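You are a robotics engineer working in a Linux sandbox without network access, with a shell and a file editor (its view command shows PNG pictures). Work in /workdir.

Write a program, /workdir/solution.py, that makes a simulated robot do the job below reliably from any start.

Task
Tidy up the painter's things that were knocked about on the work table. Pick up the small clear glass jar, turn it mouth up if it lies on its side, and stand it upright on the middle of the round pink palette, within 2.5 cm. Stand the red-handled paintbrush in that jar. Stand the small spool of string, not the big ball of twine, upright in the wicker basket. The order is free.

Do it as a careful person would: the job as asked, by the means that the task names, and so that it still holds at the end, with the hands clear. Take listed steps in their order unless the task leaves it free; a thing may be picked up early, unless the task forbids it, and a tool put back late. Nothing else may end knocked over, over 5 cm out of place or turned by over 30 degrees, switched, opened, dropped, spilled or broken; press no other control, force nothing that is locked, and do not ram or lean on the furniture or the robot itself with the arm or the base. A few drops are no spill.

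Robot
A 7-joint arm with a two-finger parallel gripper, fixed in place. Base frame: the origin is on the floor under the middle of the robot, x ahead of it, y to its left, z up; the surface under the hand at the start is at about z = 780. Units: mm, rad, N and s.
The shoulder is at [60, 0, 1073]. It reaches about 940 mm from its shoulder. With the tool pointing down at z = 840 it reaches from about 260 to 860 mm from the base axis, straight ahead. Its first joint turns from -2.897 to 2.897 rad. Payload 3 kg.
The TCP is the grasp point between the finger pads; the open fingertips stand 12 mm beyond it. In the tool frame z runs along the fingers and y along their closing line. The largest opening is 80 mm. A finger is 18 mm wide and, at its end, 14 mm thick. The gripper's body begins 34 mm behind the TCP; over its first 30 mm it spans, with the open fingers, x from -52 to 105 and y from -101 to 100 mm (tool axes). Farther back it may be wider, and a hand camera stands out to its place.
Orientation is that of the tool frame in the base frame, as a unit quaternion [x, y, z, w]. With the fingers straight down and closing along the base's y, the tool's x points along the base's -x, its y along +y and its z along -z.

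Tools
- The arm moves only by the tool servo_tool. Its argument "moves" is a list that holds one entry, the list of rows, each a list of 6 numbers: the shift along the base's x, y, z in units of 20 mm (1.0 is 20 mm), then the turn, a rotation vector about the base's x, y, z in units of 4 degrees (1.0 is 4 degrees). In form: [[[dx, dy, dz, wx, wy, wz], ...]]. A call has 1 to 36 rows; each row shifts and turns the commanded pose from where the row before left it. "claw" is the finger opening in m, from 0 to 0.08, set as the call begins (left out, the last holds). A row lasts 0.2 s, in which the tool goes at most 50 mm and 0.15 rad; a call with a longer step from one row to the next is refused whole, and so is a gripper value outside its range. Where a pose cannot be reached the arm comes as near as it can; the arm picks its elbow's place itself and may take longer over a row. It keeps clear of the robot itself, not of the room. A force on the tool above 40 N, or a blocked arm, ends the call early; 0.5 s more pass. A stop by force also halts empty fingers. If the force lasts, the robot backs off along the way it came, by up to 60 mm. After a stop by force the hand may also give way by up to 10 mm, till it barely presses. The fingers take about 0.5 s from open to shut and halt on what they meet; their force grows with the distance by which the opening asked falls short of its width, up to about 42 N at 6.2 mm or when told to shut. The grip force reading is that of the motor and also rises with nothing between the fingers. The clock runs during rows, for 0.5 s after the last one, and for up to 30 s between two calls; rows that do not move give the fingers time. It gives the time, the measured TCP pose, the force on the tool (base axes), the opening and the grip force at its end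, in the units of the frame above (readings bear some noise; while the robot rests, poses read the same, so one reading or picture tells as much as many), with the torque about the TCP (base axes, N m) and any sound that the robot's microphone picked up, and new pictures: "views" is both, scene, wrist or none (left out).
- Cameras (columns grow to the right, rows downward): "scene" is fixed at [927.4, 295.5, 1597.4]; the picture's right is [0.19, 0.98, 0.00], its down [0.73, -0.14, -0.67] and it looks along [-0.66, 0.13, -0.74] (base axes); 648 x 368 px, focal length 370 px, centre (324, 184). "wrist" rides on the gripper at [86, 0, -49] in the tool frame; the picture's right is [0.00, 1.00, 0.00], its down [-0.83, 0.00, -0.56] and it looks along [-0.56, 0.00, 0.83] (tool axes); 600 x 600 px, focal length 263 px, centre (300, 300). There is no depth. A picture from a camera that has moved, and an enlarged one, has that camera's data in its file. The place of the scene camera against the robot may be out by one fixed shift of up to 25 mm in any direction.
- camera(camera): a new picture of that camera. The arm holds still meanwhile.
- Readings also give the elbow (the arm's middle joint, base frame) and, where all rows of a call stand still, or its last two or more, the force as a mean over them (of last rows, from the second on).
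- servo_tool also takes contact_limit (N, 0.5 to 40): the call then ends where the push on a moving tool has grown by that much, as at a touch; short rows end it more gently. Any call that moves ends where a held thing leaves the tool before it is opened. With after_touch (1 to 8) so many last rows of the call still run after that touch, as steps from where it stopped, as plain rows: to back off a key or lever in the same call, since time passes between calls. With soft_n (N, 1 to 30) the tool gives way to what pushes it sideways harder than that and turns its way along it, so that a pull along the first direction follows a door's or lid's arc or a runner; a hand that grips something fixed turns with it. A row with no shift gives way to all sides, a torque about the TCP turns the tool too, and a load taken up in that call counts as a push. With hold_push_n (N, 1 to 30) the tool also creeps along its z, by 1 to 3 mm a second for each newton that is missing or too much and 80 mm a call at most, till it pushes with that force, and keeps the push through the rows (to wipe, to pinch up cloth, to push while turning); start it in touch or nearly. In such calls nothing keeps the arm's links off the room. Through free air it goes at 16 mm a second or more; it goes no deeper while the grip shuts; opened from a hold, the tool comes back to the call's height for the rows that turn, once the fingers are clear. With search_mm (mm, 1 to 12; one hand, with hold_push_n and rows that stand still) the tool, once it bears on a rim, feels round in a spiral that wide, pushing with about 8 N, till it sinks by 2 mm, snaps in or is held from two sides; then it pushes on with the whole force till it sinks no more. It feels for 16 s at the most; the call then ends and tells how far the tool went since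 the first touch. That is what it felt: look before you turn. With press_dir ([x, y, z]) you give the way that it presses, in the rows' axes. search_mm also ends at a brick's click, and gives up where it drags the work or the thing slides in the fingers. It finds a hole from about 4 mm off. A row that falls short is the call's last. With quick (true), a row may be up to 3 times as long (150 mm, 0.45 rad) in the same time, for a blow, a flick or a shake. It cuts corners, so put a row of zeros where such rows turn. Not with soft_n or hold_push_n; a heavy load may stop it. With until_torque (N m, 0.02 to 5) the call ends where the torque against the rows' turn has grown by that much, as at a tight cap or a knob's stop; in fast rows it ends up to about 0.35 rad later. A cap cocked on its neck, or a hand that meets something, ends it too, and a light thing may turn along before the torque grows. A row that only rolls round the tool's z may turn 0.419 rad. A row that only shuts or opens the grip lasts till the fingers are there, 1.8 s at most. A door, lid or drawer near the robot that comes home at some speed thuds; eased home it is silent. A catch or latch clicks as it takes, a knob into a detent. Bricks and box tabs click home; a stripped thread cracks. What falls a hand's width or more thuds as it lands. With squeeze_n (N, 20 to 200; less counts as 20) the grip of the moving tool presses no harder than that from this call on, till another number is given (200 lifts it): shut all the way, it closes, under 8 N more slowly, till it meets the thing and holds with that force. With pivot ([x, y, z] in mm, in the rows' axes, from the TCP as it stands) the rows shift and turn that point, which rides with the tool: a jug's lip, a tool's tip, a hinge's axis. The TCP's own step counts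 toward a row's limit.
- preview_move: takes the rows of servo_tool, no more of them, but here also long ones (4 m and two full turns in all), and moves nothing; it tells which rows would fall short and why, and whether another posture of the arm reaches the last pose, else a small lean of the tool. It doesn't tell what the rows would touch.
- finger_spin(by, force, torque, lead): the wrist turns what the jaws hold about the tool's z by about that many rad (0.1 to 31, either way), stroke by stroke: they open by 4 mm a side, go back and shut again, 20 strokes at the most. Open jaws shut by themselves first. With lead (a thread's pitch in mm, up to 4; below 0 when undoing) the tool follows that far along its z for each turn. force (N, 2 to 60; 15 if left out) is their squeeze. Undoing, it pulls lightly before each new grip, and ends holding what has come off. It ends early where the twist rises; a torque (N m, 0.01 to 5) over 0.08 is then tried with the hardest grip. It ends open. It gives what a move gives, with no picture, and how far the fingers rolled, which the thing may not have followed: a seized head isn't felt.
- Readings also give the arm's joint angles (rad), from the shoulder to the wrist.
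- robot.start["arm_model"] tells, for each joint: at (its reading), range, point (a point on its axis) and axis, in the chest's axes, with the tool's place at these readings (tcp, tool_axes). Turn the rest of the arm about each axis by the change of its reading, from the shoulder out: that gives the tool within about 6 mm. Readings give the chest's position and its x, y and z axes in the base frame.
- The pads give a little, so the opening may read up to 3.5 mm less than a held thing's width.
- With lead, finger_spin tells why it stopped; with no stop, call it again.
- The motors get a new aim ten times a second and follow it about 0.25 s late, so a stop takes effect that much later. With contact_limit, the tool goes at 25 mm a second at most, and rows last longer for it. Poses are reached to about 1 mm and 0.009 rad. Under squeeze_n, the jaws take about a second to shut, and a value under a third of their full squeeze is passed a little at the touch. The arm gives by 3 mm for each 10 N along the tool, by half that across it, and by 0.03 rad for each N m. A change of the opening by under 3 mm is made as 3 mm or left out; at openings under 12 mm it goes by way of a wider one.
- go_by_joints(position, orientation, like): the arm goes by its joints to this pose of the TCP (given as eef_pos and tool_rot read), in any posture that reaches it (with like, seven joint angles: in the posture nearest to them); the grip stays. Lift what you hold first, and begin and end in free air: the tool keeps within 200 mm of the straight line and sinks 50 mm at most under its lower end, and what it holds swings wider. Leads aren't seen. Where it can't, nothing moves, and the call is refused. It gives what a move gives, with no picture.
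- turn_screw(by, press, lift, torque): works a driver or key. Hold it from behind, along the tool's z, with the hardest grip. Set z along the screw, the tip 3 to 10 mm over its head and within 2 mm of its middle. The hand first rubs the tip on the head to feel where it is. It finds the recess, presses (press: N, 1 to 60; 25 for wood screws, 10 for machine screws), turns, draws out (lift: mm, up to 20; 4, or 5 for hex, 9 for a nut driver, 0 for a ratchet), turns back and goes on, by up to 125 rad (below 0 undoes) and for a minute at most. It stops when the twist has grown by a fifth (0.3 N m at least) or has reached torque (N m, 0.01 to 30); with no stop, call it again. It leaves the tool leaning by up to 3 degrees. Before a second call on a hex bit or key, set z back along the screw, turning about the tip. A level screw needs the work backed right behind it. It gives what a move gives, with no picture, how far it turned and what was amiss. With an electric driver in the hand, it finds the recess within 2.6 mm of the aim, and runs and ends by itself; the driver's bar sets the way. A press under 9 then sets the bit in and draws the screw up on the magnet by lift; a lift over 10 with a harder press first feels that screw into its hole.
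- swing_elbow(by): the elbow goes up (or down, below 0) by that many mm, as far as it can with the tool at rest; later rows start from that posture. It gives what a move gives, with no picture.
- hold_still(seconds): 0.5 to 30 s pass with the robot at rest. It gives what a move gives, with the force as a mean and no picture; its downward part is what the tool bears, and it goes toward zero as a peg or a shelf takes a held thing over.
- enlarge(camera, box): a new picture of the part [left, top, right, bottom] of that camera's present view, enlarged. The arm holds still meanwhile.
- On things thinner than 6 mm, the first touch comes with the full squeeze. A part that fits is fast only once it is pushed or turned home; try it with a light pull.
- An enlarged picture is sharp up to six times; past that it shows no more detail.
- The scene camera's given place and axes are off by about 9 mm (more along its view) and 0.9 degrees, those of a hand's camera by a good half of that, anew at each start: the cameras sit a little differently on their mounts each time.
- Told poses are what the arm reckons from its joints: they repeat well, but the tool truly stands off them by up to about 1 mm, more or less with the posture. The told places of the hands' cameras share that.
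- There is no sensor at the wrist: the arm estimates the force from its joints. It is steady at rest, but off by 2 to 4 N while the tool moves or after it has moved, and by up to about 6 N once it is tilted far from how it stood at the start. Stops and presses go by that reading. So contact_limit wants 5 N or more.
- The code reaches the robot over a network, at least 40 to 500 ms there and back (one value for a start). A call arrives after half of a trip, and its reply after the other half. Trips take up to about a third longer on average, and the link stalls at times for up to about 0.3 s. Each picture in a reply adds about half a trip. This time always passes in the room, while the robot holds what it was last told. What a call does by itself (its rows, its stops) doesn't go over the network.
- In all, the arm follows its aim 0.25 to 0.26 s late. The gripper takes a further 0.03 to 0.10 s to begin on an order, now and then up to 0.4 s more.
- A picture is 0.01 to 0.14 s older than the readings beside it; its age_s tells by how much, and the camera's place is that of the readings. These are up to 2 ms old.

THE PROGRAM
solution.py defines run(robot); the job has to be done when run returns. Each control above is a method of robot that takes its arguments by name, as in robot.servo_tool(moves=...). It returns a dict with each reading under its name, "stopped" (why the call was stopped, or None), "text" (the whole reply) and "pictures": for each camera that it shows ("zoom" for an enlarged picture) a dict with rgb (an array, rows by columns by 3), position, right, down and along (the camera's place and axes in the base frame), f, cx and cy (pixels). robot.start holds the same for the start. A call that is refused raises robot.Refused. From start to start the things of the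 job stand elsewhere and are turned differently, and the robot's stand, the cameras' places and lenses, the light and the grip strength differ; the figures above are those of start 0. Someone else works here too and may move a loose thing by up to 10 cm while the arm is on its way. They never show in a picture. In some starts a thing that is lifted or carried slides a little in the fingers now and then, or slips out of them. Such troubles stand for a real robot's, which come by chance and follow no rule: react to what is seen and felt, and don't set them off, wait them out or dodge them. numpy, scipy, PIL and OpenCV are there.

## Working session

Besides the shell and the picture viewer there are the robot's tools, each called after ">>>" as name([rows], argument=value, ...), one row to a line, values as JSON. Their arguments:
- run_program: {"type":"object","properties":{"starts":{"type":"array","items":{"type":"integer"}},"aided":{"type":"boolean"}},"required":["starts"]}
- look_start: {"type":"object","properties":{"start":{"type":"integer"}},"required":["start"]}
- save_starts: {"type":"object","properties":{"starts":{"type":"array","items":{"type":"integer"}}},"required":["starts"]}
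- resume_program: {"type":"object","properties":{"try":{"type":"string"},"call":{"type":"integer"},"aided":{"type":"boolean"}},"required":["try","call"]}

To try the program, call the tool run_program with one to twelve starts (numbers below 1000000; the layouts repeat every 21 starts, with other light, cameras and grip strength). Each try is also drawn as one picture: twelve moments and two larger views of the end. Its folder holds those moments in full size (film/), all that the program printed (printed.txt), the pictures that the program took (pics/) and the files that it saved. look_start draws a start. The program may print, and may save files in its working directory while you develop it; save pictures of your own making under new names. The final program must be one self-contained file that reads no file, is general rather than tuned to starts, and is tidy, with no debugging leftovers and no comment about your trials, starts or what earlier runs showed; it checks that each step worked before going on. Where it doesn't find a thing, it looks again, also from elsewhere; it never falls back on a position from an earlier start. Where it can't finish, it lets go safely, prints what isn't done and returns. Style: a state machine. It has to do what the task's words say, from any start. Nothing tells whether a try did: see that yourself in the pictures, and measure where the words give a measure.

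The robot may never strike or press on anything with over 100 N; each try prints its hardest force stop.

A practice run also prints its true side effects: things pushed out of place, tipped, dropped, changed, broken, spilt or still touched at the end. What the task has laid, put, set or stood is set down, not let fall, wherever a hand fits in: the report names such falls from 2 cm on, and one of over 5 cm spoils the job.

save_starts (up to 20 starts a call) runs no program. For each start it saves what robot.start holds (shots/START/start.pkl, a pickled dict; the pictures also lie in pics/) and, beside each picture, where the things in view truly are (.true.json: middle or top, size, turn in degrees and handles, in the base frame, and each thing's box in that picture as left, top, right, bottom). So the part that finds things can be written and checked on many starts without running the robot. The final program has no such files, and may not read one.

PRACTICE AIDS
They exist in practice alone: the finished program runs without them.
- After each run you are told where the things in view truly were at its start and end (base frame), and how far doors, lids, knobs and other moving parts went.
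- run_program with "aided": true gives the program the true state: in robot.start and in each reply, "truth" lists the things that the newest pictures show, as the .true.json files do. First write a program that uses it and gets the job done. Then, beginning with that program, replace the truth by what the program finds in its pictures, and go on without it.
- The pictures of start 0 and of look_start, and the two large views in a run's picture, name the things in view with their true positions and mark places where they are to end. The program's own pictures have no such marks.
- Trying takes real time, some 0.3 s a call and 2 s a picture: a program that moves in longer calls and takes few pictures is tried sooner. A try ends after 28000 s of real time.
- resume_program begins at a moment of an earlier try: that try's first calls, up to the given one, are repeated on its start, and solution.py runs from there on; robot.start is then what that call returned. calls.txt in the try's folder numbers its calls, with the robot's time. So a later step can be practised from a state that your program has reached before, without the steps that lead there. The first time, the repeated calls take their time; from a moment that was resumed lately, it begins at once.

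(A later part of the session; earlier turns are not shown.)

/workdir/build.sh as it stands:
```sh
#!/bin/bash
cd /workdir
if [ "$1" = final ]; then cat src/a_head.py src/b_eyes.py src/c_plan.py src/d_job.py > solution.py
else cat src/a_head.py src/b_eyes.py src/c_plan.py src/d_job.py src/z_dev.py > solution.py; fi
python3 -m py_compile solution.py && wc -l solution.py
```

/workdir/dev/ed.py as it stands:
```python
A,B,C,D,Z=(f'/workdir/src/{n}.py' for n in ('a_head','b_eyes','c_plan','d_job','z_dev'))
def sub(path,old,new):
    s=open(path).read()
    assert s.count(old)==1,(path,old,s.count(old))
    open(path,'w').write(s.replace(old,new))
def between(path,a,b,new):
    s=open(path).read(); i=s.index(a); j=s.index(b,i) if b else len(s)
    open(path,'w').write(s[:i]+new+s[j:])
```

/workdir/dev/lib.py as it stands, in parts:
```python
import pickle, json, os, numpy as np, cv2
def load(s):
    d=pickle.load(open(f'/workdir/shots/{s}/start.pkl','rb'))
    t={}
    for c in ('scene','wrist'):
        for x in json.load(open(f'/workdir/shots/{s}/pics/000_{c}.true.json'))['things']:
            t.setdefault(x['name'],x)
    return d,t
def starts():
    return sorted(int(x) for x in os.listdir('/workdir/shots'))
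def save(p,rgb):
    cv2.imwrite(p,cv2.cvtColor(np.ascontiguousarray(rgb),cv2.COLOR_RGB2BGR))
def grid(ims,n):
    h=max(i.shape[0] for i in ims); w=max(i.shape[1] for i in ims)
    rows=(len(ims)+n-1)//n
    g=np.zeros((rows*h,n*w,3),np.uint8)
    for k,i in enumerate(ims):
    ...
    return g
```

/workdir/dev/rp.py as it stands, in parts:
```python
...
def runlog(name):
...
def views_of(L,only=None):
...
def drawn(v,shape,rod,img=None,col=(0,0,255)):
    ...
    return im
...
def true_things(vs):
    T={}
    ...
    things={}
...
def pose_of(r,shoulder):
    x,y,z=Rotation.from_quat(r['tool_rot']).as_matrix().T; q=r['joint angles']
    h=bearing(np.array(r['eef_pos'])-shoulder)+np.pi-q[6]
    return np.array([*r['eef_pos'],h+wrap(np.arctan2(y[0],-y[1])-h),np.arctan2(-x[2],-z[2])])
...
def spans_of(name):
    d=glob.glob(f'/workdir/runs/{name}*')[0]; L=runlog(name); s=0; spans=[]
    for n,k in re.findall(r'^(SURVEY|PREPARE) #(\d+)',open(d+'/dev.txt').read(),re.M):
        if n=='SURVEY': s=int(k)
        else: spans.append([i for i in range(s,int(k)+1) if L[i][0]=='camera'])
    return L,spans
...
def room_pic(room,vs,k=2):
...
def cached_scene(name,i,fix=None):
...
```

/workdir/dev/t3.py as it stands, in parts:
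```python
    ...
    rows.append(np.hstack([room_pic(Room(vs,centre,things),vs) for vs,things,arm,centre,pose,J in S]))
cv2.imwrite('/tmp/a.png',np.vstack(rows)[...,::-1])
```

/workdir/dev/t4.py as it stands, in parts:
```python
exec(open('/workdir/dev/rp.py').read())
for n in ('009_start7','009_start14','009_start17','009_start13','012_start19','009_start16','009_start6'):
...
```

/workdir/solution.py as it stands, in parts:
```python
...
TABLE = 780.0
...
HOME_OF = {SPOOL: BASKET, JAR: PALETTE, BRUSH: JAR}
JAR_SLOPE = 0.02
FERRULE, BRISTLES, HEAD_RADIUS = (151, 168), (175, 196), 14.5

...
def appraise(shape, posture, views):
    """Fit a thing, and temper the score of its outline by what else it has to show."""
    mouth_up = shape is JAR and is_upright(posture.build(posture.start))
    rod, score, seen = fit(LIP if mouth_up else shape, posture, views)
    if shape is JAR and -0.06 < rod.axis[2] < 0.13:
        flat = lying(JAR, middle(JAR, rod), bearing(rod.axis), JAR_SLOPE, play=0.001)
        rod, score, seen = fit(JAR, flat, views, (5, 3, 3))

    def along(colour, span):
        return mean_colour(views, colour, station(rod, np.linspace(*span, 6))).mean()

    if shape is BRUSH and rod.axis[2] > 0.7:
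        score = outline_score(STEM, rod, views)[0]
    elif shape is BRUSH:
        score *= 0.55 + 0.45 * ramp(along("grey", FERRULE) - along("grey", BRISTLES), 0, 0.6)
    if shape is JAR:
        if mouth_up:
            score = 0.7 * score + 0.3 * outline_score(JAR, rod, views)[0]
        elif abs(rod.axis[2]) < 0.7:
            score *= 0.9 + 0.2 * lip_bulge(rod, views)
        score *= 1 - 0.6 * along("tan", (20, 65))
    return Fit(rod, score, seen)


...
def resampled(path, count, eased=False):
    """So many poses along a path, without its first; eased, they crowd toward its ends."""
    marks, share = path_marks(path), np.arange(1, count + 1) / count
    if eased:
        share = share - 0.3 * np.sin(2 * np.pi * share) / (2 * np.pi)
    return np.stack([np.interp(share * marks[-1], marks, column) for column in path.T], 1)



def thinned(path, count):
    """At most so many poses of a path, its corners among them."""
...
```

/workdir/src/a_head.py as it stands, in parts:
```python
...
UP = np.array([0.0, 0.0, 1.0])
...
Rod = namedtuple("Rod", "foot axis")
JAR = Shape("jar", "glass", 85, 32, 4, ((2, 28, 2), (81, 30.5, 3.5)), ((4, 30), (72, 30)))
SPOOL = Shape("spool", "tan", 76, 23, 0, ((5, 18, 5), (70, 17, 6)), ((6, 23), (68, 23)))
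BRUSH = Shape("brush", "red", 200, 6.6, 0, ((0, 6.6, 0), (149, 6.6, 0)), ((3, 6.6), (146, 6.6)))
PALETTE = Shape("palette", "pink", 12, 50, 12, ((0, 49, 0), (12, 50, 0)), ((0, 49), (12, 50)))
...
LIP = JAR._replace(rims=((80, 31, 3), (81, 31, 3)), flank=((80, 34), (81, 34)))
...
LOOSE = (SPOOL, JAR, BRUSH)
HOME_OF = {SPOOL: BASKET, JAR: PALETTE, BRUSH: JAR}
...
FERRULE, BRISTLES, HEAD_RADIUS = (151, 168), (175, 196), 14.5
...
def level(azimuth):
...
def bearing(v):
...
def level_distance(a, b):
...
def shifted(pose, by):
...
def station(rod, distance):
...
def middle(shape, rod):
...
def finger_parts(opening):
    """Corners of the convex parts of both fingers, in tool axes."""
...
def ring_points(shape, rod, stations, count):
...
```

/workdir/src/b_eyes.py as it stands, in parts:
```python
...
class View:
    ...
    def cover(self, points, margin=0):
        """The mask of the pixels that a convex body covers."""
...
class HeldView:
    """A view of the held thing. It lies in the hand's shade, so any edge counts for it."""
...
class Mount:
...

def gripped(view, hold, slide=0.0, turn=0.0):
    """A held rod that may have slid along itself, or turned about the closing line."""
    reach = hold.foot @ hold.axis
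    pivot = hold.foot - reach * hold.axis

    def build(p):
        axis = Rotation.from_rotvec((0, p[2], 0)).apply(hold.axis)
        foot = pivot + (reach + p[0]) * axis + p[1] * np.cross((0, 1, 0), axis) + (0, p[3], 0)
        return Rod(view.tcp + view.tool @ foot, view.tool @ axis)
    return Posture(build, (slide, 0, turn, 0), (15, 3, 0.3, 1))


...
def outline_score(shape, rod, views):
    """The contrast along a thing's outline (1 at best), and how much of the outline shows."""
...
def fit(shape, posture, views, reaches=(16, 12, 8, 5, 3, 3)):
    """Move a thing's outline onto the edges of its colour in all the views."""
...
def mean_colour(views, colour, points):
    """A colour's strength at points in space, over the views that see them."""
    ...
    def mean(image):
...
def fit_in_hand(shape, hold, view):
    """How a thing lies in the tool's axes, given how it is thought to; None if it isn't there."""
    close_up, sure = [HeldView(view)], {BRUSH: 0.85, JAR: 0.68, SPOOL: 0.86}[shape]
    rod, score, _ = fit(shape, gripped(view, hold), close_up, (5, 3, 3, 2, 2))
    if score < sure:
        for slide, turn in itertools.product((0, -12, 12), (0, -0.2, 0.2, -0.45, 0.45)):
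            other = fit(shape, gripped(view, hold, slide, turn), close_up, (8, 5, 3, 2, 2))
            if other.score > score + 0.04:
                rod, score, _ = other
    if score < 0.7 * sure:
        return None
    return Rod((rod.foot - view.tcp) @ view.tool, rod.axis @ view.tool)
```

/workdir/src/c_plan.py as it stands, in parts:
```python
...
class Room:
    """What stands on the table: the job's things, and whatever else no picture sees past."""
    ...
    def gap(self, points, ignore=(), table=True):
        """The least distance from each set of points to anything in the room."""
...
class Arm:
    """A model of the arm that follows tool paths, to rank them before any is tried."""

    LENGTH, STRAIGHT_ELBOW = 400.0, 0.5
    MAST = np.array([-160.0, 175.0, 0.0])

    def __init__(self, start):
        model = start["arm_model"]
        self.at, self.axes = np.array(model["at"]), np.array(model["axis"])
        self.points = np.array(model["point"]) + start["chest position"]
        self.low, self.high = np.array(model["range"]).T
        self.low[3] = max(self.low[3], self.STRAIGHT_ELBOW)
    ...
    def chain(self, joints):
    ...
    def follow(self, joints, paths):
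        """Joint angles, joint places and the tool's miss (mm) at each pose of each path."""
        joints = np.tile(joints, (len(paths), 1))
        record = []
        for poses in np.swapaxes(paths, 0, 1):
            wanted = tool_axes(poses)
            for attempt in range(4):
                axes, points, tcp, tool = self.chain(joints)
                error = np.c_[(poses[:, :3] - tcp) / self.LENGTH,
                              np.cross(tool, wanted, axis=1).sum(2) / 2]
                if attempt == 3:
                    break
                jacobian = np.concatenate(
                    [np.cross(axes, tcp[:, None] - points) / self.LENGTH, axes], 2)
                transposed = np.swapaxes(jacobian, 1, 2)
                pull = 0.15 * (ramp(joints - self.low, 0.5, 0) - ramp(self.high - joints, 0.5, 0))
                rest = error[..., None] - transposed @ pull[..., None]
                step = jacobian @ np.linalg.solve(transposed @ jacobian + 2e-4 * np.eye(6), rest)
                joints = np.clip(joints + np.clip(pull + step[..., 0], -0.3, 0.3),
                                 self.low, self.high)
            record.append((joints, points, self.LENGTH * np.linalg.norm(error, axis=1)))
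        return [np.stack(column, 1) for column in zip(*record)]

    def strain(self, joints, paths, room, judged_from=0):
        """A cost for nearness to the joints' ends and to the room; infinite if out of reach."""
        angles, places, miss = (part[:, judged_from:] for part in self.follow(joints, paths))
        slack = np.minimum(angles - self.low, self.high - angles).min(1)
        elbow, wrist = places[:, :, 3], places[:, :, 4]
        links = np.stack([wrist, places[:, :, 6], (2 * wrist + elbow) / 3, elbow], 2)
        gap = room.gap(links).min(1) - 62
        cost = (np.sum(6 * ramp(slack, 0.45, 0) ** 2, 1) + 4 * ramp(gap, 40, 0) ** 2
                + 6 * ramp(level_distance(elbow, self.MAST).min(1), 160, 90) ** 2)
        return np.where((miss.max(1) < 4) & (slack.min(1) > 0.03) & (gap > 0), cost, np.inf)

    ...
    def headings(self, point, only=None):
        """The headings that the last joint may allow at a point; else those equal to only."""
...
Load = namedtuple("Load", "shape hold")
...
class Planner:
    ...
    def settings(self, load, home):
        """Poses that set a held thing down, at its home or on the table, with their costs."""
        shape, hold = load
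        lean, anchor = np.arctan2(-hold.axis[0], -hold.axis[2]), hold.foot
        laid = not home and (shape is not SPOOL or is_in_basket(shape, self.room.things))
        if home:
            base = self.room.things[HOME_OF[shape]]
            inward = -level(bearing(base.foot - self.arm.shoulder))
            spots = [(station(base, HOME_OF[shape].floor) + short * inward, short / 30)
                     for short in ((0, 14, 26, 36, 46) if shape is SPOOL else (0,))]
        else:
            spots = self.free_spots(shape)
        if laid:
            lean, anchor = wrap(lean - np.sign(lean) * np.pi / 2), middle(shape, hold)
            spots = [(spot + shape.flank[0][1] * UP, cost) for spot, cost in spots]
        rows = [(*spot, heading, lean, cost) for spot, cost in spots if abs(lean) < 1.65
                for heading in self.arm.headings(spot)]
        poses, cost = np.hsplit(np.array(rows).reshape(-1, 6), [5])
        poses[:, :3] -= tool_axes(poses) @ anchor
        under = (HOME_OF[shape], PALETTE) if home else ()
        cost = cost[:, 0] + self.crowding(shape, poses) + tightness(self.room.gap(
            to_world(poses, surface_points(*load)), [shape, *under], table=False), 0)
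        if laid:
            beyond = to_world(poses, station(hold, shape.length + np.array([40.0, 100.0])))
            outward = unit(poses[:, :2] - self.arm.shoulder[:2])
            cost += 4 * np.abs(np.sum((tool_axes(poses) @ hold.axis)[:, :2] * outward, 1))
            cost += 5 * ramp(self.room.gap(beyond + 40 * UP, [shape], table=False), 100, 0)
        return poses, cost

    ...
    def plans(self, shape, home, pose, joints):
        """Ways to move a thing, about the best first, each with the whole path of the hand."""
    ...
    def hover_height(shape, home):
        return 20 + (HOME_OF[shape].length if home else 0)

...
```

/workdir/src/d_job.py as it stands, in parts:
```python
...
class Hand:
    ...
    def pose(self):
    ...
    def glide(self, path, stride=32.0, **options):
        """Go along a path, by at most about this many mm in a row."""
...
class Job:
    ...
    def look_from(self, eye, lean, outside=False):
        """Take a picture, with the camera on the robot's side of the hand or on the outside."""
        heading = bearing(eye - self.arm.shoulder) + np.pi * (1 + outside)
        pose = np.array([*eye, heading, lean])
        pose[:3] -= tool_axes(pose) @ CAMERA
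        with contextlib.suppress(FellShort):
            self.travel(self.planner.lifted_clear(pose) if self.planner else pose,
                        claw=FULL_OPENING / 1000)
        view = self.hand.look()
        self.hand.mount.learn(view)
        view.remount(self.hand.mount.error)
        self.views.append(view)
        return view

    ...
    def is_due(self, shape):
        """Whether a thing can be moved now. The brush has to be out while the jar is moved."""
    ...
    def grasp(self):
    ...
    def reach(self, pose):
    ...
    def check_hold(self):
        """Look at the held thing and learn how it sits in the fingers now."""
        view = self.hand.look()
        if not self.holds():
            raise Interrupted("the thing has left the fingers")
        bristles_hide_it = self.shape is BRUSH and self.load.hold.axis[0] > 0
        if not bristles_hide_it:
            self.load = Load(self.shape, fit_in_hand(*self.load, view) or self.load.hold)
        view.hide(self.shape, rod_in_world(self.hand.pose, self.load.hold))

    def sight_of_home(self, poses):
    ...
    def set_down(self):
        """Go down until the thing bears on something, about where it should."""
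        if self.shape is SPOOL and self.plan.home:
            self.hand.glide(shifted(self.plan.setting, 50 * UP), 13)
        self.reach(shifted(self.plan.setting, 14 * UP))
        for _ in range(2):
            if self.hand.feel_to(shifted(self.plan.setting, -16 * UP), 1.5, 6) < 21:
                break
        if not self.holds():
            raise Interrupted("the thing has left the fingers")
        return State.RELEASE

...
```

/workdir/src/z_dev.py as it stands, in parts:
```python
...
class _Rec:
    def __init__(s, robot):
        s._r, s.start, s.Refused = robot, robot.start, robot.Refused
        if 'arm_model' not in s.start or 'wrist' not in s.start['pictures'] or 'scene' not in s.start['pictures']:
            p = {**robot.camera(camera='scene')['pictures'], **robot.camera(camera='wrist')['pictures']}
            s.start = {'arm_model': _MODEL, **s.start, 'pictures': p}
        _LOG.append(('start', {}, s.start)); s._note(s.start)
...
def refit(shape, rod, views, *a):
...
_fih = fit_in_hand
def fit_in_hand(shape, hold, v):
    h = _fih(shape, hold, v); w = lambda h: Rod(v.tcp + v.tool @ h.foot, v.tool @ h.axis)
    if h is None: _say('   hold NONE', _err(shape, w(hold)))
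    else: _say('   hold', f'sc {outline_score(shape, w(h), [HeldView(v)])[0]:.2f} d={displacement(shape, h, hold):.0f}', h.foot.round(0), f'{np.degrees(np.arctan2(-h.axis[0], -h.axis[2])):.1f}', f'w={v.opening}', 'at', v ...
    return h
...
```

```bash
cd /workdir; cat > dev/t5.py <<'E'
exec(open('/workdir/dev/rp.py').read())
name='014_start7'
L,spans=spans_of(name); print(spans)
V=views_of(L,sum(spans,[])+[125,127,130,136,139,177,179,182])
arm=Arm(L[0][2]); ims=[]; earlier=None
things0,_=true_things([V[k] for k in spans[0]])
centre=arm.shoulder+500*level(bearing(things0[PALETTE].foot-arm.shoulder))
for i in (0,len(spans)-1):
    vs=[V[k] for k in spans[i]]; things,_=true_things(vs)
    room=Room(vs,centre,things,earlier); earlier=room; ims.append(room_pic(room,vs,3))
    for k in (187,189):
        J=np.array([L[k][2]['joint angles']]); _,pl,tcp,_=arm.chain(J); el,wr=pl[0,3],pl[0,4]
        links=np.stack([wr,pl[0,6],(2*wr+el)/3,el]); print(k,links.round(),[room.gap(l[None,None]) for l in links])
    for q in ((781,-243,955),(781,-370,955),(805,-243,876)):
        print(q,room.gap(np.array([[q]],float))); p=(np.array(q)-room.origin)/8*3; cv2.circle(ims[-1],(int(p[1]),int(p[0])),3,(255,0,0),-1)
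cv2.imwrite('/tmp/a.png',np.hstack(ims)[...,::-1])
print(L[0][2]['arm_model'])
import pickle; pickle.dump({k:V[k] for k in ()},open('/tmp/x.pkl','wb'))
H={127:(121.8,.9,3.7,92),130:(121.8,.9,3.7,92),136:(121.8,.9,3.7,92),139:(121.8,.9,3.7,92),182:(121,1,3.4,92)}
out=[]
for k,(x,y,z,a) in H.items():
    v=V[k]; hold=Rod(np.array([x,y,z]),np.array([-np.sin(np.radians(a)),0,-np.cos(np.radians(a))])); w=lambda h: Rod(v.tcp+v.tool@h.foot,v.tool@h.axis)
    print(k,outline_score(BRUSH,w(hold),[HeldView(v)]))
    out.append(drawn(v,BRUSH,w(hold))[0:480,180:420])
cv2.imwrite('/tmp/b.png',np.hstack(out)[...,::-1])
E
python3 dev/t5.py | cut -c1-930
```

```text
[[2, 4, 6, 8, 10, 12, 14, 16, 18, 20, 22, 24], [35, 37, 39, 41, 43, 45, 47, 49], [68, 70, 72, 74, 76, 78, 80, 82], [101, 103, 105, 107, 109, 111, 113, 115], [153, 155, 157, 159, 161, 163, 165, 167]]
187 [[ 642. -140.  974.]
 [ 649.  -14.  916.]
 [ 538. -133. 1054.]
 [ 330. -118. 1213.]] [array([140.95]), array([124.47]), array([111.24]), array([319.57])]
189 [[ 675. -243.  987.]
 [ 692. -114.  937.]
 [ 562. -212. 1045.]
 [ 336. -150. 1161.]] [array([100.56]), array([125.03]), array([155.25]), array([267.54])]
(781, -243, 955) [0.79]
(781, -370, 955) [-4.]
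(805, -243, 876) [11.2]
187 [[ 642. -140.  974.]
 [ 649.  -14.  916.]
 [ 538. -133. 1054.]
 [ 330. -118. 1213.]] [array([140.95]), array([88.82]), array([114.18]), array([319.57])]
189 [[ 675. -243.  987.]
 [ 692. -114.  937.]
 [ 562. -212. 1045.]
 [ 336. -150. 1161.]] [array([101.98]), array([122.85]), array([155.25]), array([267.54])]
(781, -243, 955) [1.38]
(781, -370, 955) [0.79]
(805, -243, 876) [8.55]
{'at': [-0.20089, -0.55414, -0.06004, 2.30663, -0.03299, 1.38649, -0.24888], 'range': [[-2.86234, 2.86234], [-1.72788, 1.72788], [-2.86234, 2.86234], [0.10472, 3.03687], [-2.86234, 2.86234], [-0.57596, 3.12414], [-3.64774, 2.07694]], 'point': [[60.0, 0.0, 0.0], [60.0, 0.0, 0.0], [-102.9, 33.2, 268.7], [-35.3, 14.4, 312.1], [344.8, -83.8, 323.5], [344.8, -83.8, 323.5], [430.4, -105.4, 216.7]], 'axis': [[0.0, 0.0, 1.0], [0.1995, 0.9799, 0.0], [-0.5156, 0.105, 0.8504], [0.2491, 0.968, 0.0315], [0.9538, -0.2395, -0.1814], [0.2434, 0.9699, -0.0009], [0.0016, -0.0013, -1.0]], 'slides': [False, False, False, False, False, False, False], 'tcp': [430.5, -105.5, 116.7], 'tool_axes': [[-1.0, -0.003, -0.0016], [-0.003, 1.0, -0.0013], [0.0016, -0.0013, -1.0]]}
127 (np.float32(0.98418516), 0.5648148148148148)
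130 (np.float32(0.86131036), 0.5370370370370371)
136 (np.float32(0.7069777), 0.5370370370370371)
139 (np.float32(0.6840107), 0.5185185185185185)
182 (np.float32(0.85245675), 0.5648148148148148)
```

View /tmp/a.png

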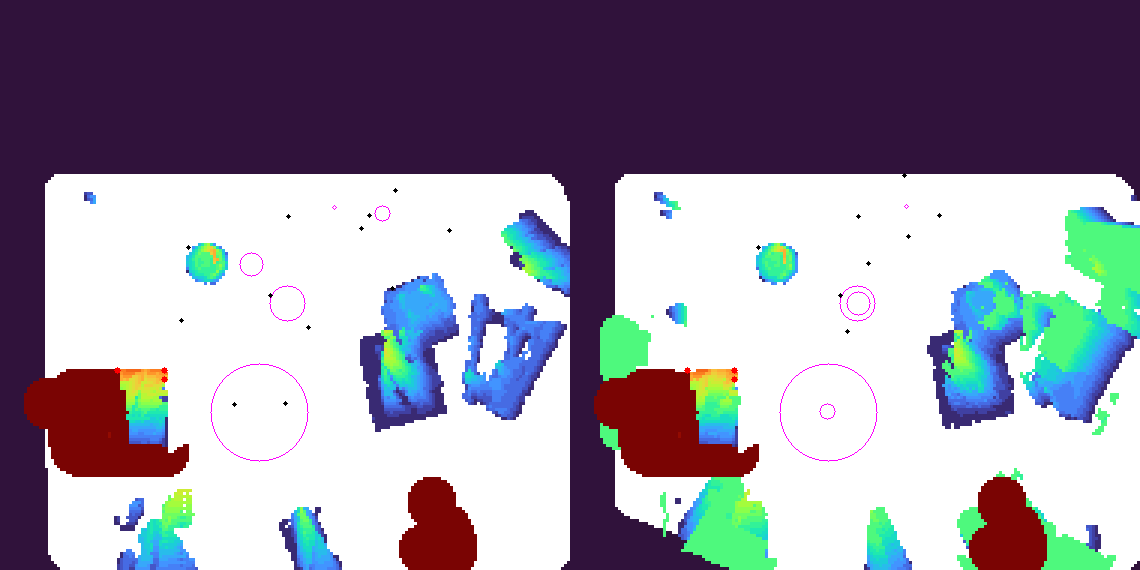

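View /tmp/b.png

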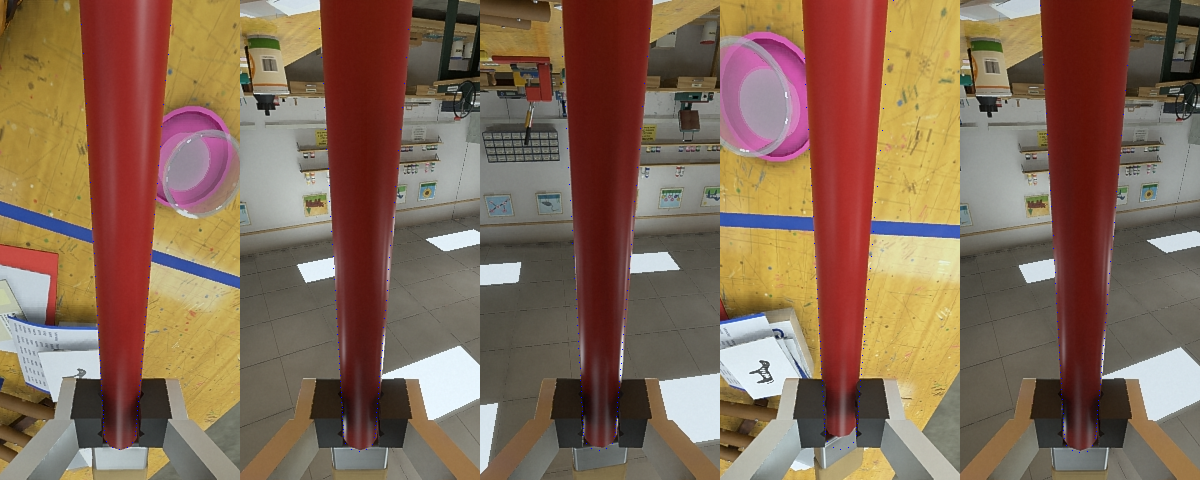

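```bash
cd /workdir; cat > dev/t5.py <<'E'
exec(open('/workdir/dev/rp.py').read())
L=runlog('014_start7'); arm=Arm(L[0][2])
J=np.array([L[189][2]['joint angles']]); ax,pl,tcp,_=arm.chain(J); print(ax[0].round(2)); print(pl[0].round())
print('to lid corner', (np.array([781,-243,955])-pl[0,4])@ax[0,5], np.linalg.norm(np.array([781,-243,955])-pl[0,4]-70*ax[0,5]))
E
python3 dev/t5.py; ls runs/014_start7/film | head -20
```

```text
[[ 0.    0.    1.  ]
 [ 0.55  0.83  0.  ]
 [ 0.72 -0.48  0.49]
 [ 0.39  0.88  0.29]
 [ 0.78 -0.14 -0.61]
 [ 0.63  0.21  0.75]
 [-0.4   0.91  0.08]]
[[  60.   -0. 1073.]
 [  60.   -0. 1073.]
 [ 289. -152. 1229.]
 [ 336. -150. 1161.]
 [ 675. -243.  987.]
 [ 675. -243.  987.]
 [ 692. -114.  937.]]
to lid corner 42.60536845606388 105.22774326734636
00_0s.png
01_16s.png
02_45s.png
03_72s.png
04_100s.png
05_131s.png
06_160s.png
07_191s.png
08_224s.png
09_291s.png
10_343s.png
11_393s.png
```

View /workdir/start0/pics/000_scene.png

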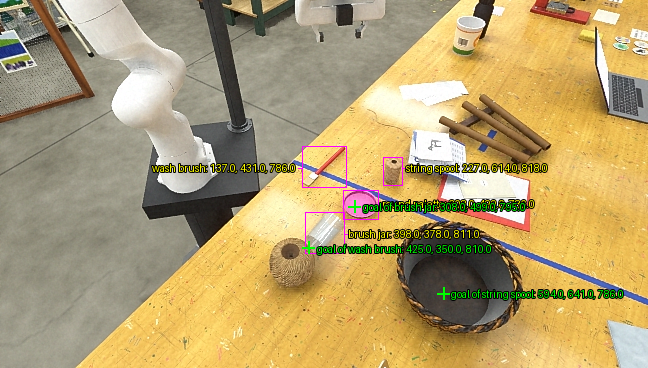

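```bash
cd /workdir; cat > dev/t5.py <<'E'
exec(open('/workdir/dev/rp.py').read())
out=[]
for name,frame in (('014_start7','05_131s'),('014_start7','07_191s'),('014_start7','06_160s')):
    L=runlog(name); arm=Arm(L[0][2]); S=L[0][2]['pictures']['scene']; T=int(frame.split('_')[1][:-1])
    r=min((r for n,a,r in L if not isinstance(r,str) and 'joint angles' in r),key=lambda r:abs(r['clock']-T)); print(r['clock'])
    ax,pl,tcp,_=arm.chain(np.array([r['joint angles']])); ax,pl=ax[0],pl[0]
    im=cv2.imread(f'runs/{name}/film/{frame}.png'); k=im.shape[1]/648*1.0; im=cv2.resize(im,(1296,736)); 
    for p,col in ((pl[4],(0,0,255)),(pl[4]+70*ax[5],(0,255,0)),(pl[6],(255,0,0)),(pl[6]-140*ax[6],(255,0,255)),(pl[3],(0,255,255)),((2*pl[4]+pl[3])/3+50*ax[5],(0,128,0))):
        d=p-S['position']; z=d@S['along']; u=2*(S['cx']+S['f']*(d@S['right'])/z); v=2*(S['cy']+S['f']*(d@S['down'])/z)
        cv2.circle(im,(int(u),int(v)),int(2*S['f']*55/z),col,1)
    out.append(im[0:500,350:1100])
cv2.imwrite('/tmp/a.png',np.hstack(out[:2]))
E
python3 dev/t5.py
```

```text
131.0
190.8
159.8
```

View /tmp/a.png

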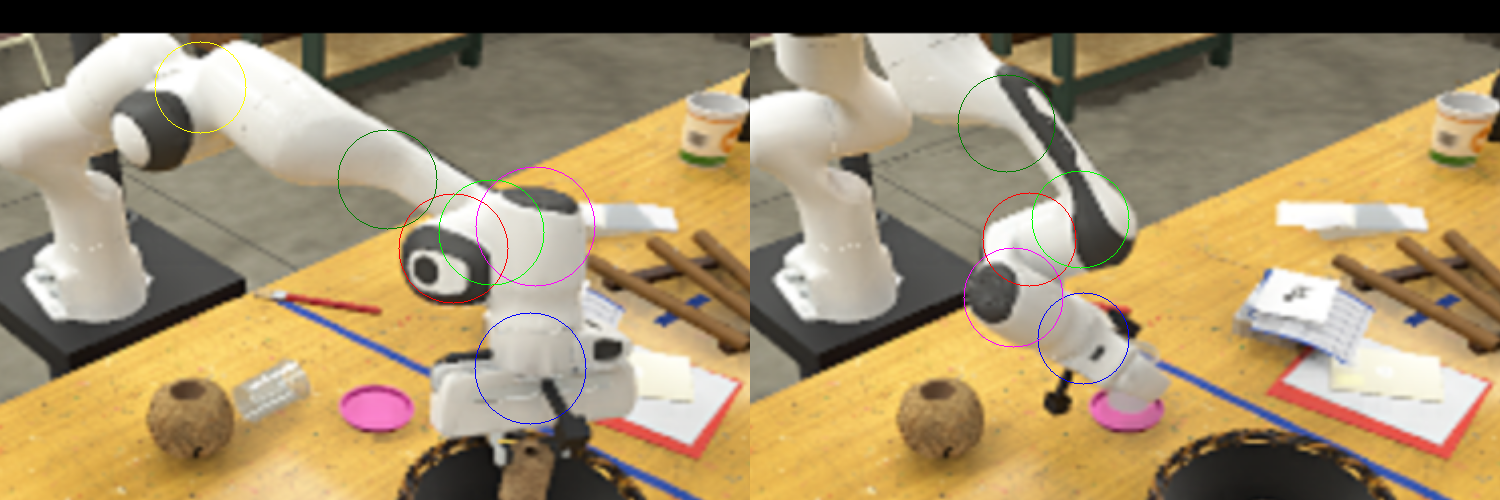

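```bash
cd /workdir; python3 - <<'E'
exec(open('dev/ed.py').read())
sub(C,'''        """Joint angles, joint places and the tool's miss (mm) at each pose of each path."""''','''        """Joint angles, the arm's bulk and the tool's miss (mm) at each pose of each path."""''')
sub(C,'''            record.append((joints, points, self.LENGTH * np.linalg.norm(error, axis=1)))
        return [np.stack(column, 1) for column in zip(*record)]
''','''            record.append((joints, self.bulk(axes, points),
                           self.LENGTH * np.linalg.norm(error, axis=1)))
        return [np.stack(column, 1) for column in zip(*record)]

    @staticmethod
    def bulk(axes, points):
        """The middles of balls that hold the elbow, the forearm and the housings of the wrist."""
        elbow, wrist, flange = points[:, 3], points[:, 4], points[:, 6]
        return np.stack([elbow, (2 * wrist + elbow) / 3 + 50 * axes[:, 5], wrist,
                         wrist + 70 * axes[:, 5], flange, flange - 135 * axes[:, 6]], 1)
''')
sub(C,'''        angles, places, miss = (part[:, judged_from:] for part in self.follow(joints, paths))
        slack = np.minimum(angles - self.low, self.high - angles).min(1)
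        elbow, wrist = places[:, :, 3], places[:, :, 4]
        links = np.stack([wrist, places[:, :, 6], (2 * wrist + elbow) / 3, elbow], 2)
        gap = room.gap(links).min(1) - 62
''','''        angles, bulk, miss = (part[:, judged_from:] for part in self.follow(joints, paths))
        slack = np.minimum(angles - self.low, self.high - angles).min(1)
        gap = room.gap(bulk).min(1) - self.BULK_RADIUS
''')
sub(C,'level_distance(elbow, self.MAST)','level_distance(bulk[:, :, 0], self.MAST)')
sub(C,'LENGTH, STRAIGHT_ELBOW = 400.0, 0.5','LENGTH, STRAIGHT_ELBOW, BULK_RADIUS = 400.0, 0.5, 62.0')
sub(C,'''        rows = [(*spot, heading, lean, cost) for spot, cost in spots if abs(lean) < 1.65
                for heading in self.arm.headings(spot)]''','''        rows = [(*spot, heading, np.clip(lean, -1.6, 1.6), cost) for spot, cost in spots
                if abs(lean) < 1.8 for heading in self.arm.headings(spot)]''')
sub(C,'''        return 20 + (HOME_OF[shape].length if home else 0)''','''        return (30 if shape is BRUSH else 20) + (HOME_OF[shape].length if home else 0)''')
sub(B,'''def gripped(view, hold, slide=0.0, turn=0.0):''','''def gripped(view, hold, play, slide=0.0, turn=0.0):''')
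sub(B,'''(slide, 0, turn, 0), (15, 3, 0.3, 1))''','''(slide * play, 0, turn, 0), (play, 3, 0.3, 1))''')
between(B,'def fit_in_hand','    if score < 0.7 * sure','''def fit_in_hand(shape, hold, view, play=15.0):
    """How a thing lies in the tool's axes, given how it is thought to; None if it isn't there.

    The play is how far it may have slid along itself.
    """
    close_up, sure = [HeldView(view)], {BRUSH: 0.85, JAR: 0.68, SPOOL: 0.86}[shape]
    rod, score, _ = fit(shape, gripped(view, hold, play), close_up, (5, 3, 3, 2, 2))
    if score < sure:
        for slide, turn in itertools.product((0, -0.8, 0.8), (0, -0.2, 0.2, -0.45, 0.45)):
            other = fit(shape, gripped(view, hold, play, slide, turn), close_up, (8, 5, 3, 2, 2))
            if other.score > score + 0.04:
                rod, score, _ = other
''')
sub(D,'''        bristles_hide_it = self.shape is BRUSH and self.load.hold.axis[0] > 0
        if not bristles_hide_it:
            self.load = Load(self.shape, fit_in_hand(*self.load, view) or self.load.hold)
''','''        bristles_hide_it = self.shape is BRUSH and self.load.hold.axis[0] > 0
        if not bristles_hide_it:
            play = 0.01 if self.shape is BRUSH else 15.0
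            self.load = Load(self.shape, fit_in_hand(*self.load, view, play) or self.load.hold)
''')
sub(D,'''        self.reach(shifted(self.plan.setting, 14 * UP))
        for _ in range(2):''','''        in_jar = self.shape is BRUSH and self.plan.home
        self.reach(shifted(self.plan.setting, (45 if in_jar else 14) * UP))
        for _ in range(2):''')
sub(Z,'def fit_in_hand(shape, hold, v):\n    h = _fih(shape, hold, v)','def fit_in_hand(shape, hold, v, *a):\n    h = _fih(shape, hold, v, *a)')
E
./build.sh; cat > dev/t5.py <<'E'
exec(open('/workdir/dev/rp.py').read())
import os
done=set()
for d in sorted(glob.glob('runs/0*'),reverse=True):
    name=d.split('/')[1]; s=int(name.split('start')[1])
    if s in done or name[:3] in('013','010','011','003','004'): continue
    done.add(s); txt=open(d+'/dev.txt').read()
    preps=re.findall(r'^PREPARE #\d+ t=\S+ (\w+)',txt,re.M); seen=set()
    for i,w in enumerate(preps):
        if w in seen: continue
        seen.add(w); sh={'spool':SPOOL,'jar':JAR,'brush':BRUSH}[w]
        try: P,pose,J=cached_scene(name,i)
        except Exception as e: print(name,i,w,'ERR',repr(e)); continue
        r=next(P.plans(sh,True,pose,J),None)
        old=re.findall(r'^PREPARE.*\n(?:   preview.*\n)*   (.*)',txt,re.M)[i][:95]
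        if r is None: print(name,w,'NONE','|',old); continue
        p=r[0]; print(name,w,p.cost.round(1),np.degrees(p.grasp[3:]).round(),np.degrees(p.setting[3:]).round(),'|',re.sub(r'\[[^\]]*\](?=\[)','',old)[10:],flush=True)
E
timeout 570 python3 dev/t5.py > /tmp/t5.out 2>&1; cat /tmp/t5.out
```

```text
1690 solution.py
014_start7 spool 6.5 [332. -17.] [345. -17.] | 6.5 spool home=True g=[333. -17.] s=[345. -17.] hold=
014_start7 jar 2.9 [268. -44.] [279.  45.] | 2.8 jar home=True g=[269. -44.] s=[264.  45.] hold=[4
014_start7 brush 6.6 [392.   0.] [279.  90.] | 6.5 brush home=True g=[392.   0.] s=[294.  90.] hold=
014_start19 spool 7.7 [404. -23.] [396. -23.] | 7.7 spool home=True g=[404. -23.] s=[411. -23.] hold=
014_start19 jar 3.6 [313. -36.] [419.  38.] | 3.6 jar home=True g=[314. -36.] s=[404.  38.] hold=[4
014_start19 brush 19.5 [309.   8.] [359. -82.] | 14.1 brush home=True g=[309.  -0.] s=[374. -90.] hold
014_start17 spool 5.4 [395. -10.] [406. -10.] | 5.4 spool home=True g=[395. -10.] s=[406. -10.] hold=
014_start17 jar 3.2 [314. -36.] [326.  53.] | 3.2 jar home=True g=[314. -36.] s=[326.  53.] hold=[5
014_start17 brush 5.0 [136. -22.] [341.  68.] | 5.0 brush home=True g=[136. -22.] s=[341.  68.] hold=
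014_start14 spool 6.4 [390. -17.] [394. -17.] | 6.4 spool home=True g=[390. -17.] s=[394. -17.] hold=
014_start14 jar 2.9 [313. -36.] [309.  53.] | 3.2 jar home=True g=[314. -36.] s=[279.  53.] hold=[5
014_start14 brush 2.0 [140. -22.] [294.  68.] | 2.0 brush home=True g=[140. -23.] s=[294.  68.] hold=
014_start13 spool 5.2 [383. -10.] [387. -10.] | 5.2 spool home=True g=[383. -10.] s=[387. -10.] hold=
014_start13 jar 3.1 [313. -44.] [285.  45.] | 2.9 jar home=True g=[314. -44.] s=[315.  45.] hold=[4
014_start13 brush 1.9 [415.  -8.] [329.  82.] | 1.9 brush home=True g=[415.  -8.] s=[329.  82.] hold=
012_start20 spool 7.6 [385. -23.] [408. -23.] | 5.4 spool home=True g=[385. -23.] s=[408. -23.] hold=
012_start20 jar 2.9 [315. -44.] [328.  45.] | 3.0 jar home=True g=[314. -36.] s=[328.  53.] hold=[5
012_start20 brush 5.5 [154. -22.] [313.  68.] | 4.0 brush home=True g=[154. -15.] s=[313.  75.] hold=
012_start18 spool 5.3 [392. -10.] [367. -10.] | 3.4 spool home=True g=[392. -10.] s=[367. -10.] hold=
012_start18 jar 3.3 [270. -36.] [309.  53.] | 3.3 jar home=True g=[270. -36.] s=[309.  53.] hold=[5
012_start18 brush 1.4 [447. -22.] [339.  68.] | 1.4 brush home=True g=[447. -15.] s=[324.  75.] hold=
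012_start16 spool 13.0 [379. -23.] [384. -23.] | 11.9 spool home=True g=[379. -23.] s=[384. -23.] hold
012_start16 jar 2.9 [314. -44.] [319.  45.] | 3.3 jar home=True g=[315. -44.] s=[379.  45.] hold=[4
012_start16 brush 10.6 [242.  -8.] [349.  82.] | 10.5 brush home=True g=[242.  -8.] s=[334.  82.] hold
009_start6 spool 13.4 [337. -23.] [345. -23.] | 11.2 spool home=True g=[352. -23.] s=[345. -23.] hold
009_start6 jar 3.3 [268. -36.] [309.  53.] | 3.3 jar home=True g=[269. -36.] s=[309.  53.] hold=[5
009_start6 brush 5.7 [ 70. -22.] [250.  68.] | 5.2 brush home=True g=[ 70. -30.] s=[86. 60.] hold=[1
008_start8 spool 7.3 [338. -17.] [405. -17.] | 5.4 of 23 home=True g=[324. -17.] s=[405. -17.] hold=
008_start8 jar 3.3 [315. -36.] [359.  53.] | 3.2 of 17 home=True g=[313. -40.] s=[359.  45.] hold=
008_start8 brush 0.5 [301. -22.] [330.  68.] | 0.5 of 21 home=True g=[301. -22.] s=[285.  68.] hold=
008_start12 spool 9.0 [345. -30.] [355. -30.] | 6.7 of 24 home=True g=[345. -30.] s=[355. -30.] hold=
008_start12 jar 2.9 [269. -44.] [284.  45.] | 2.7 of 24 home=True g=[269. -48.] s=[269.  38.] hold=
008_start12 brush 6.9 [253.   8.] [299. -82.] | 6.5 of 20 home=True g=[253.  15.] s=[299. -75.] hold=
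008_start10 spool 6.6 [428. -17.] [415. -17.] | 4.1 of 24 home=True g=[413. -17.] s=[415. -17.] hold=
008_start10 jar 3.1 [337. -44.] [315.  45.] | 3.2 of 24 home=True g=[337. -47.] s=[345.  38.] hold=
008_start10 brush 0.6 [314. -22.] [345.  68.] | 0.7 of 21 home=True g=[314. -22.] s=[345.  68.] hold=
008_start0 spool 6.7 [419. -17.] [409. -17.] | 4.3 of 24 home=True g=[419. -17.] s=[409. -17.] hold=
008_start0 jar 3.3 [314. -36.] [363.  53.] | 3.1 of 20 home=True g=[313. -47.] s=[303.  38.] hold=
008_start0 brush 2.7 [133. -22.] [333.  68.] | 2.5 of 13 home=True g=[133. -22.] s=[333.  68.] hold=
007_start5 spool 5.8 [313. -10.] [316. -10.] | 3.5 of 24 home=True g=[298. -10.] s=[316. -10.] ho
007_start5 jar 3.0 [224. -44.] [214.  45.] | 2.8 of 24 home=True g=[224. -48.] s=[229.  38.]
007_start5 brush 6.0 [134. -30.] [214.  60.] | 5.9 of 6 home=True g=[134. -30.] s=[214.  60.] 
007_start4 spool 5.9 [272. -10.] [318. -10.] | 3.3 of 24 home=True g=[302. -10.] s=[318. -10.] hold=
007_start4 jar 3.1 [270. -36.] [282.  53.] | 3.3 of 24 home=True g=[270. -33.] s=[297.  53.] hold=
007_start4 brush 1.0 [207. -22.] [297.  68.] | 0.6 of 21 home=True g=[206. -22.] s=[252.  68.] hold=
007_start3 spool 6.6 [345. -17.] [358. -17.] | 4.3 of 24 home=True g=[360. -17.] s=[358. -17.] hold=
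007_start3 jar 3.1 [269. -36.] [286.  53.] | 2.8 of 20 home=True g=[269. -47.] s=[271.  38.] hold=
007_start3 brush 10.9 [355.   0.] [301.  90.] | 8.5 of 1 home=True g=[175.  -0.] s=[107. -90.] hold=[
007_start2 spool 7.5 [313. -17.] [407. -17.] | 5.2 of 17 home=True g=[298. -17.] s=[407. -17.] hold=
007_start2 jar 7.0 [315. -36.] [434.  53.] | 5.2 of 24 home=True g=[315. -48.] s=[315.  38.] hold=
007_start2 brush 1.5 [236. -15.] [300.  75.] | 1.0 of 20 home=True g=[416.  15.] s=[345. -75.] hold=
007_start1 spool 8.2 [391. -23.] [406. -23.] | 6.9 of 24 home=True g=[421. -30.] s=[406. -30.] hold=
007_start1 jar 3.0 [314. -44.] [335.  45.] | 3.1 of 24 home=True g=[314. -40.] s=[350.  45.] hold=
007_start1 brush 5.0 [136. -30.] [365.  60.] | 2.9 of 22 home=True g=[316.  14.] s=[351. -75.] hold=
006_start15 spool 12.6 [344. -17.] [374. -17.] | 10.0 of 18 home=True g=[374. -17.] s=[374. -17.] hold
006_start15 jar 3.7 [272. -36.] [378.  38.] | 3.9 of 24 home=True g=[272. -34.] s=[363.  38.] hold=
006_start15 brush 1.3 [241. -22.] [333.  68.] | 1.3 of 21 home=True g=[241. -21.] s=[333.  68.] hold=
006_start11 spool 7.0 [373. -17.] [387. -17.] | 4.2 of 24 home=True g=[403. -17.] s=[402. -17.] hold=
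006_start11 jar 3.0 [124.   0.] [146.  -0.] | 3.6 of 17 home=True g=[154.  15.] s=[160.  15.] hold=
006_start11 brush 0.4 [365. -15.] [339.  75.] | 0.4 of 20 home=True g=[365. -16.] s=[339.  75.] hold=
```

```bash
cd /workdir; cat > dev/t6.py <<'E'
exec(open('/workdir/dev/rp.py').read())
done=set()
for d in sorted(glob.glob('runs/0*'),reverse=True):
    name=d.split('/')[1]; s=int(name.split('start')[1])
    if s in done or name[:3] in('013','010','011','003','004'): continue
    done.add(s); L=runlog(name); txt=open(d+'/dev.txt').read()
    marks=[(n,int(k)) for n,k in re.findall(r'^([A-Z_]+) #(\d+)',txt,re.M)]
    spans=[[i for i in range(k,marks[j+1][1]+1) if L[i][0]=='camera'][-4 if j else 0:][:4] for j,(n,k) in enumerate(marks[:-1]) if n=='SURVEY']
    spans=[sp for sp in spans if sp]
    V=views_of(L,sum(spans,[])); row=[]
    for sp in spans:
        vs=[V[k] for k in sp]; T={}
        for v in vs: T.update(v.truth)
        if 'round palette' not in T or 'brush jar' not in T: continue
        pc=np.array(T['round palette']['centre'],float); jc=np.array(T['brush jar']['centre'],float); on=level_distance(pc,jc)<25 and jc[2]>830
        things={PALETTE:Rod(np.array([pc[0],pc[1],780.]),UP)}
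        f=refit(JAR,Rod(np.array([*(jc if on else pc)[:2],792.]),UP),vs,things)
        row.append(f"{'+' if on else '-'}{f.score:.2f}({outline_score(LIP,f.rod,vs)[0]:.2f},{mean_colour(vs,'glass',station(f.rod,np.linspace(10,70,6))).mean():.2f})")
    print(name,*row,flush=True)
E
timeout 570 python3 dev/t6.py
```

```text
014_start7 -0.02(0.02,0.01) --0.01(-0.01,0.03) -0.02(0.02,0.01) +0.62(0.65,0.94) +0.63(0.66,0.93) +0.54(0.58,0.43)
014_start19 -0.00(0.01,0.15) -0.01(0.01,0.22) -0.01(0.01,0.21) -0.01(0.01,0.22) +0.60(0.64,0.98) +0.52(0.60,0.27) +0.53(0.61,0.26)
014_start17 -0.01(0.02,0.03) -0.01(0.02,0.03) -0.03(0.04,0.06) +0.58(0.64,0.90) +0.49(0.58,0.22)
014_start14 -0.03(0.04,0.03) -0.03(0.04,0.03) +0.61(0.65,0.99) +0.62(0.66,0.99) +0.57(0.59,0.41)
014_start13 -0.00(0.01,0.01) -0.01(0.02,0.04) +0.62(0.63,0.95) +0.55(0.58,0.38)
012_start20 -0.00(0.01,0.02) -0.00(0.00,0.02) +0.61(0.66,0.94) +0.53(0.58,0.48)
012_start18 --0.00(-0.00,0.01) --0.00(0.00,0.01) +0.63(0.67,0.90) +0.53(0.59,0.42)
012_start16 --0.00(-0.00,0.01) --0.00(-0.00,0.01) +0.59(0.63,0.89) +0.60(0.65,0.89) +0.50(0.56,0.34)
009_start6 -0.01(0.02,0.05) -0.01(0.02,0.03) +0.59(0.64,0.93) +0.55(0.61,0.19)
008_start8 -0.02(0.02,0.05) -0.02(0.02,0.03) +0.62(0.67,0.93) +0.62(0.68,0.92) +0.58(0.63,0.49)
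008_start12 -0.03(0.04,0.02) -0.03(0.04,0.03) +0.64(0.66,0.95) +0.56(0.62,0.33)
008_start10 -0.03(0.03,0.04) -0.03(0.03,0.04) +0.59(0.64,0.97) +0.54(0.58,0.42)
008_start0 -0.01(0.02,0.06) -0.01(0.02,0.02) -0.01(0.02,0.02) +0.62(0.66,0.92) +0.55(0.62,0.28)
007_start5 -0.01(0.02,0.03) -0.01(0.01,0.02) +0.62(0.66,0.92) +0.54(0.63,0.23)
007_start4 -0.00(0.00,0.00) -0.00(0.00,0.00) +0.60(0.62,0.93) +0.53(0.57,0.41)
007_start3 --0.01(-0.01,0.01) --0.01(-0.01,0.01) +0.55(0.58,0.92) +0.48(0.55,0.24)
007_start2 --0.01(-0.01,0.01) --0.01(-0.01,0.00) --0.01(-0.01,0.00) +0.67(0.73,0.93) +0.67(0.74,0.94) +0.56(0.65,0.17)
007_start1 -0.01(0.01,0.03) -0.01(0.02,0.02) +0.62(0.67,0.92) +0.61(0.65,0.92) +0.51(0.58,0.19)
006_start15 -0.01(0.01,0.19) -0.01(0.01,0.20) -0.01(0.00,0.19) +0.63(0.67,0.93) +0.00(0.00,0.00) +0.00(0.00,0.00)
006_start11 -0.03(0.04,0.05) -0.03(0.03,0.05) -0.03(0.04,0.06) -0.03(0.05,0.03) +0.60(0.62,0.96) +0.60(0.63,0.95) +0.53(0.58,0.46)
```

```bash
cd /workdir; python3 - <<'E'
exec(open('dev/ed.py').read())
sub(B,'''        if mouth_up:
            score = 0.7 * score + 0.3 * outline_score(JAR, rod, views)[0]
''','''        if mouth_up:
            score = 0.7 * score + 0.3 * outline_score(JAR, rod, views)[0]
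            score *= FAINTER_ON_PINK if rod.foot[2] > TABLE else 1.0
''')
sub(A,'JAR_SLOPE = 0.02\n','JAR_SLOPE, FAINTER_ON_PINK = 0.02, 1.4\n')
sub(C,'''for column in path.T], 1)



def thinned''','''for column in path.T], 1)


def thinned''')
E
./build.sh final; awk 'length>100{print FILENAME": "FNR": "$0}' src/[abcd]*.py; python3 -m pyflakes solution.py 2>&1 | head
```

```text
1607 solution.py
src/a_head.py: 129:     return [(part + (0, opening / 2, 0)) * (1, side, 1) for part in (tip, shank) for side in (1, -1)]
src/b_eyes.py: 127:             head = ring_points(shape._replace(radius=HEAD_RADIUS), rod, [FERRULE[0], shape.length], 12)
src/b_eyes.py: 175:         pads = [view.cover(view.tcp + part @ view.tool.T) for part in finger_parts(view.opening)[:2]]
src/c_plan.py: 132:         """Poses from start to goal round the shoulder, bent toward it. Takes arrays of poses too."""
src/d_job.py: 306:         due = [shape for shape in LOOSE if self.is_due(shape) and self.tries[shape] < self.MAX_TRIES]
src/d_job.py: 360:         if found is None or np.linalg.norm(middle(self.shape, found) - middle(self.shape, expected)) > 12:
src/d_job.py: 509:             self.hand.glide(shifted(self.hand.pose, max(TABLE + 300 - self.hand.pose[2], 0) * UP), 14)
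python3.13: No module named pyflakes
```

```bash
cd /workdir; python3 - <<'E'
exec(open('dev/ed.py').read())
sub(A,'''    return [(part + (0, opening / 2, 0)) * (1, side, 1) for part in (tip, shank) for side in (1, -1)]''','''    return [(part + (0, opening / 2, 0)) * (1, side, 1)
            for part in (tip, shank) for side in (1, -1)]''')
sub(B,'''            head = ring_points(shape._replace(radius=HEAD_RADIUS), rod, [FERRULE[0], shape.length], 12)
            mask |= self.cover(head, margin)''','''            head = shape._replace(radius=HEAD_RADIUS)
            mask |= self.cover(ring_points(head, rod, [FERRULE[0], shape.length], 12), margin)''')
sub(B,'''        pads = [view.cover(view.tcp + part @ view.tool.T) for part in finger_parts(view.opening)[:2]]''','''        pads = [view.cover(view.tcp + tip @ view.tool.T) for tip in finger_parts(view.opening)[:2]]''')
sub(C,'''"""Poses from start to goal round the shoulder, bent toward it. Takes arrays of poses too."""''','''"""Poses from start to goal round the shoulder, bent toward it. Takes arrays too."""''')
sub(D,'''        due = [shape for shape in LOOSE if self.is_due(shape) and self.tries[shape] < self.MAX_TRIES]''','''        due = [shape for shape in LOOSE
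               if self.is_due(shape) and self.tries[shape] < self.MAX_TRIES]''')
sub(D,'''        if found is None or np.linalg.norm(middle(self.shape, found) - middle(self.shape, expected)) > 12:
''','''        if not found or np.linalg.norm(middle(self.shape, found)
                                       - middle(self.shape, expected)) > 12:
''')
sub(D,'''        with contextlib.suppress(FellShort):
            self.hand.glide(shifted(self.hand.pose, max(TABLE + 300 - self.hand.pose[2], 0) * UP), 14)''','''        rise = max(TABLE + 300 - self.hand.pose[2], 0)
        with contextlib.suppress(FellShort):
            self.hand.glide(shifted(self.hand.pose, rise * UP), 14)''')
E
./build.sh; awk 'length>100{print FILENAME": "FNR": "$0}' src/[abcd]*.py
```

```text
1694 solution.py
```

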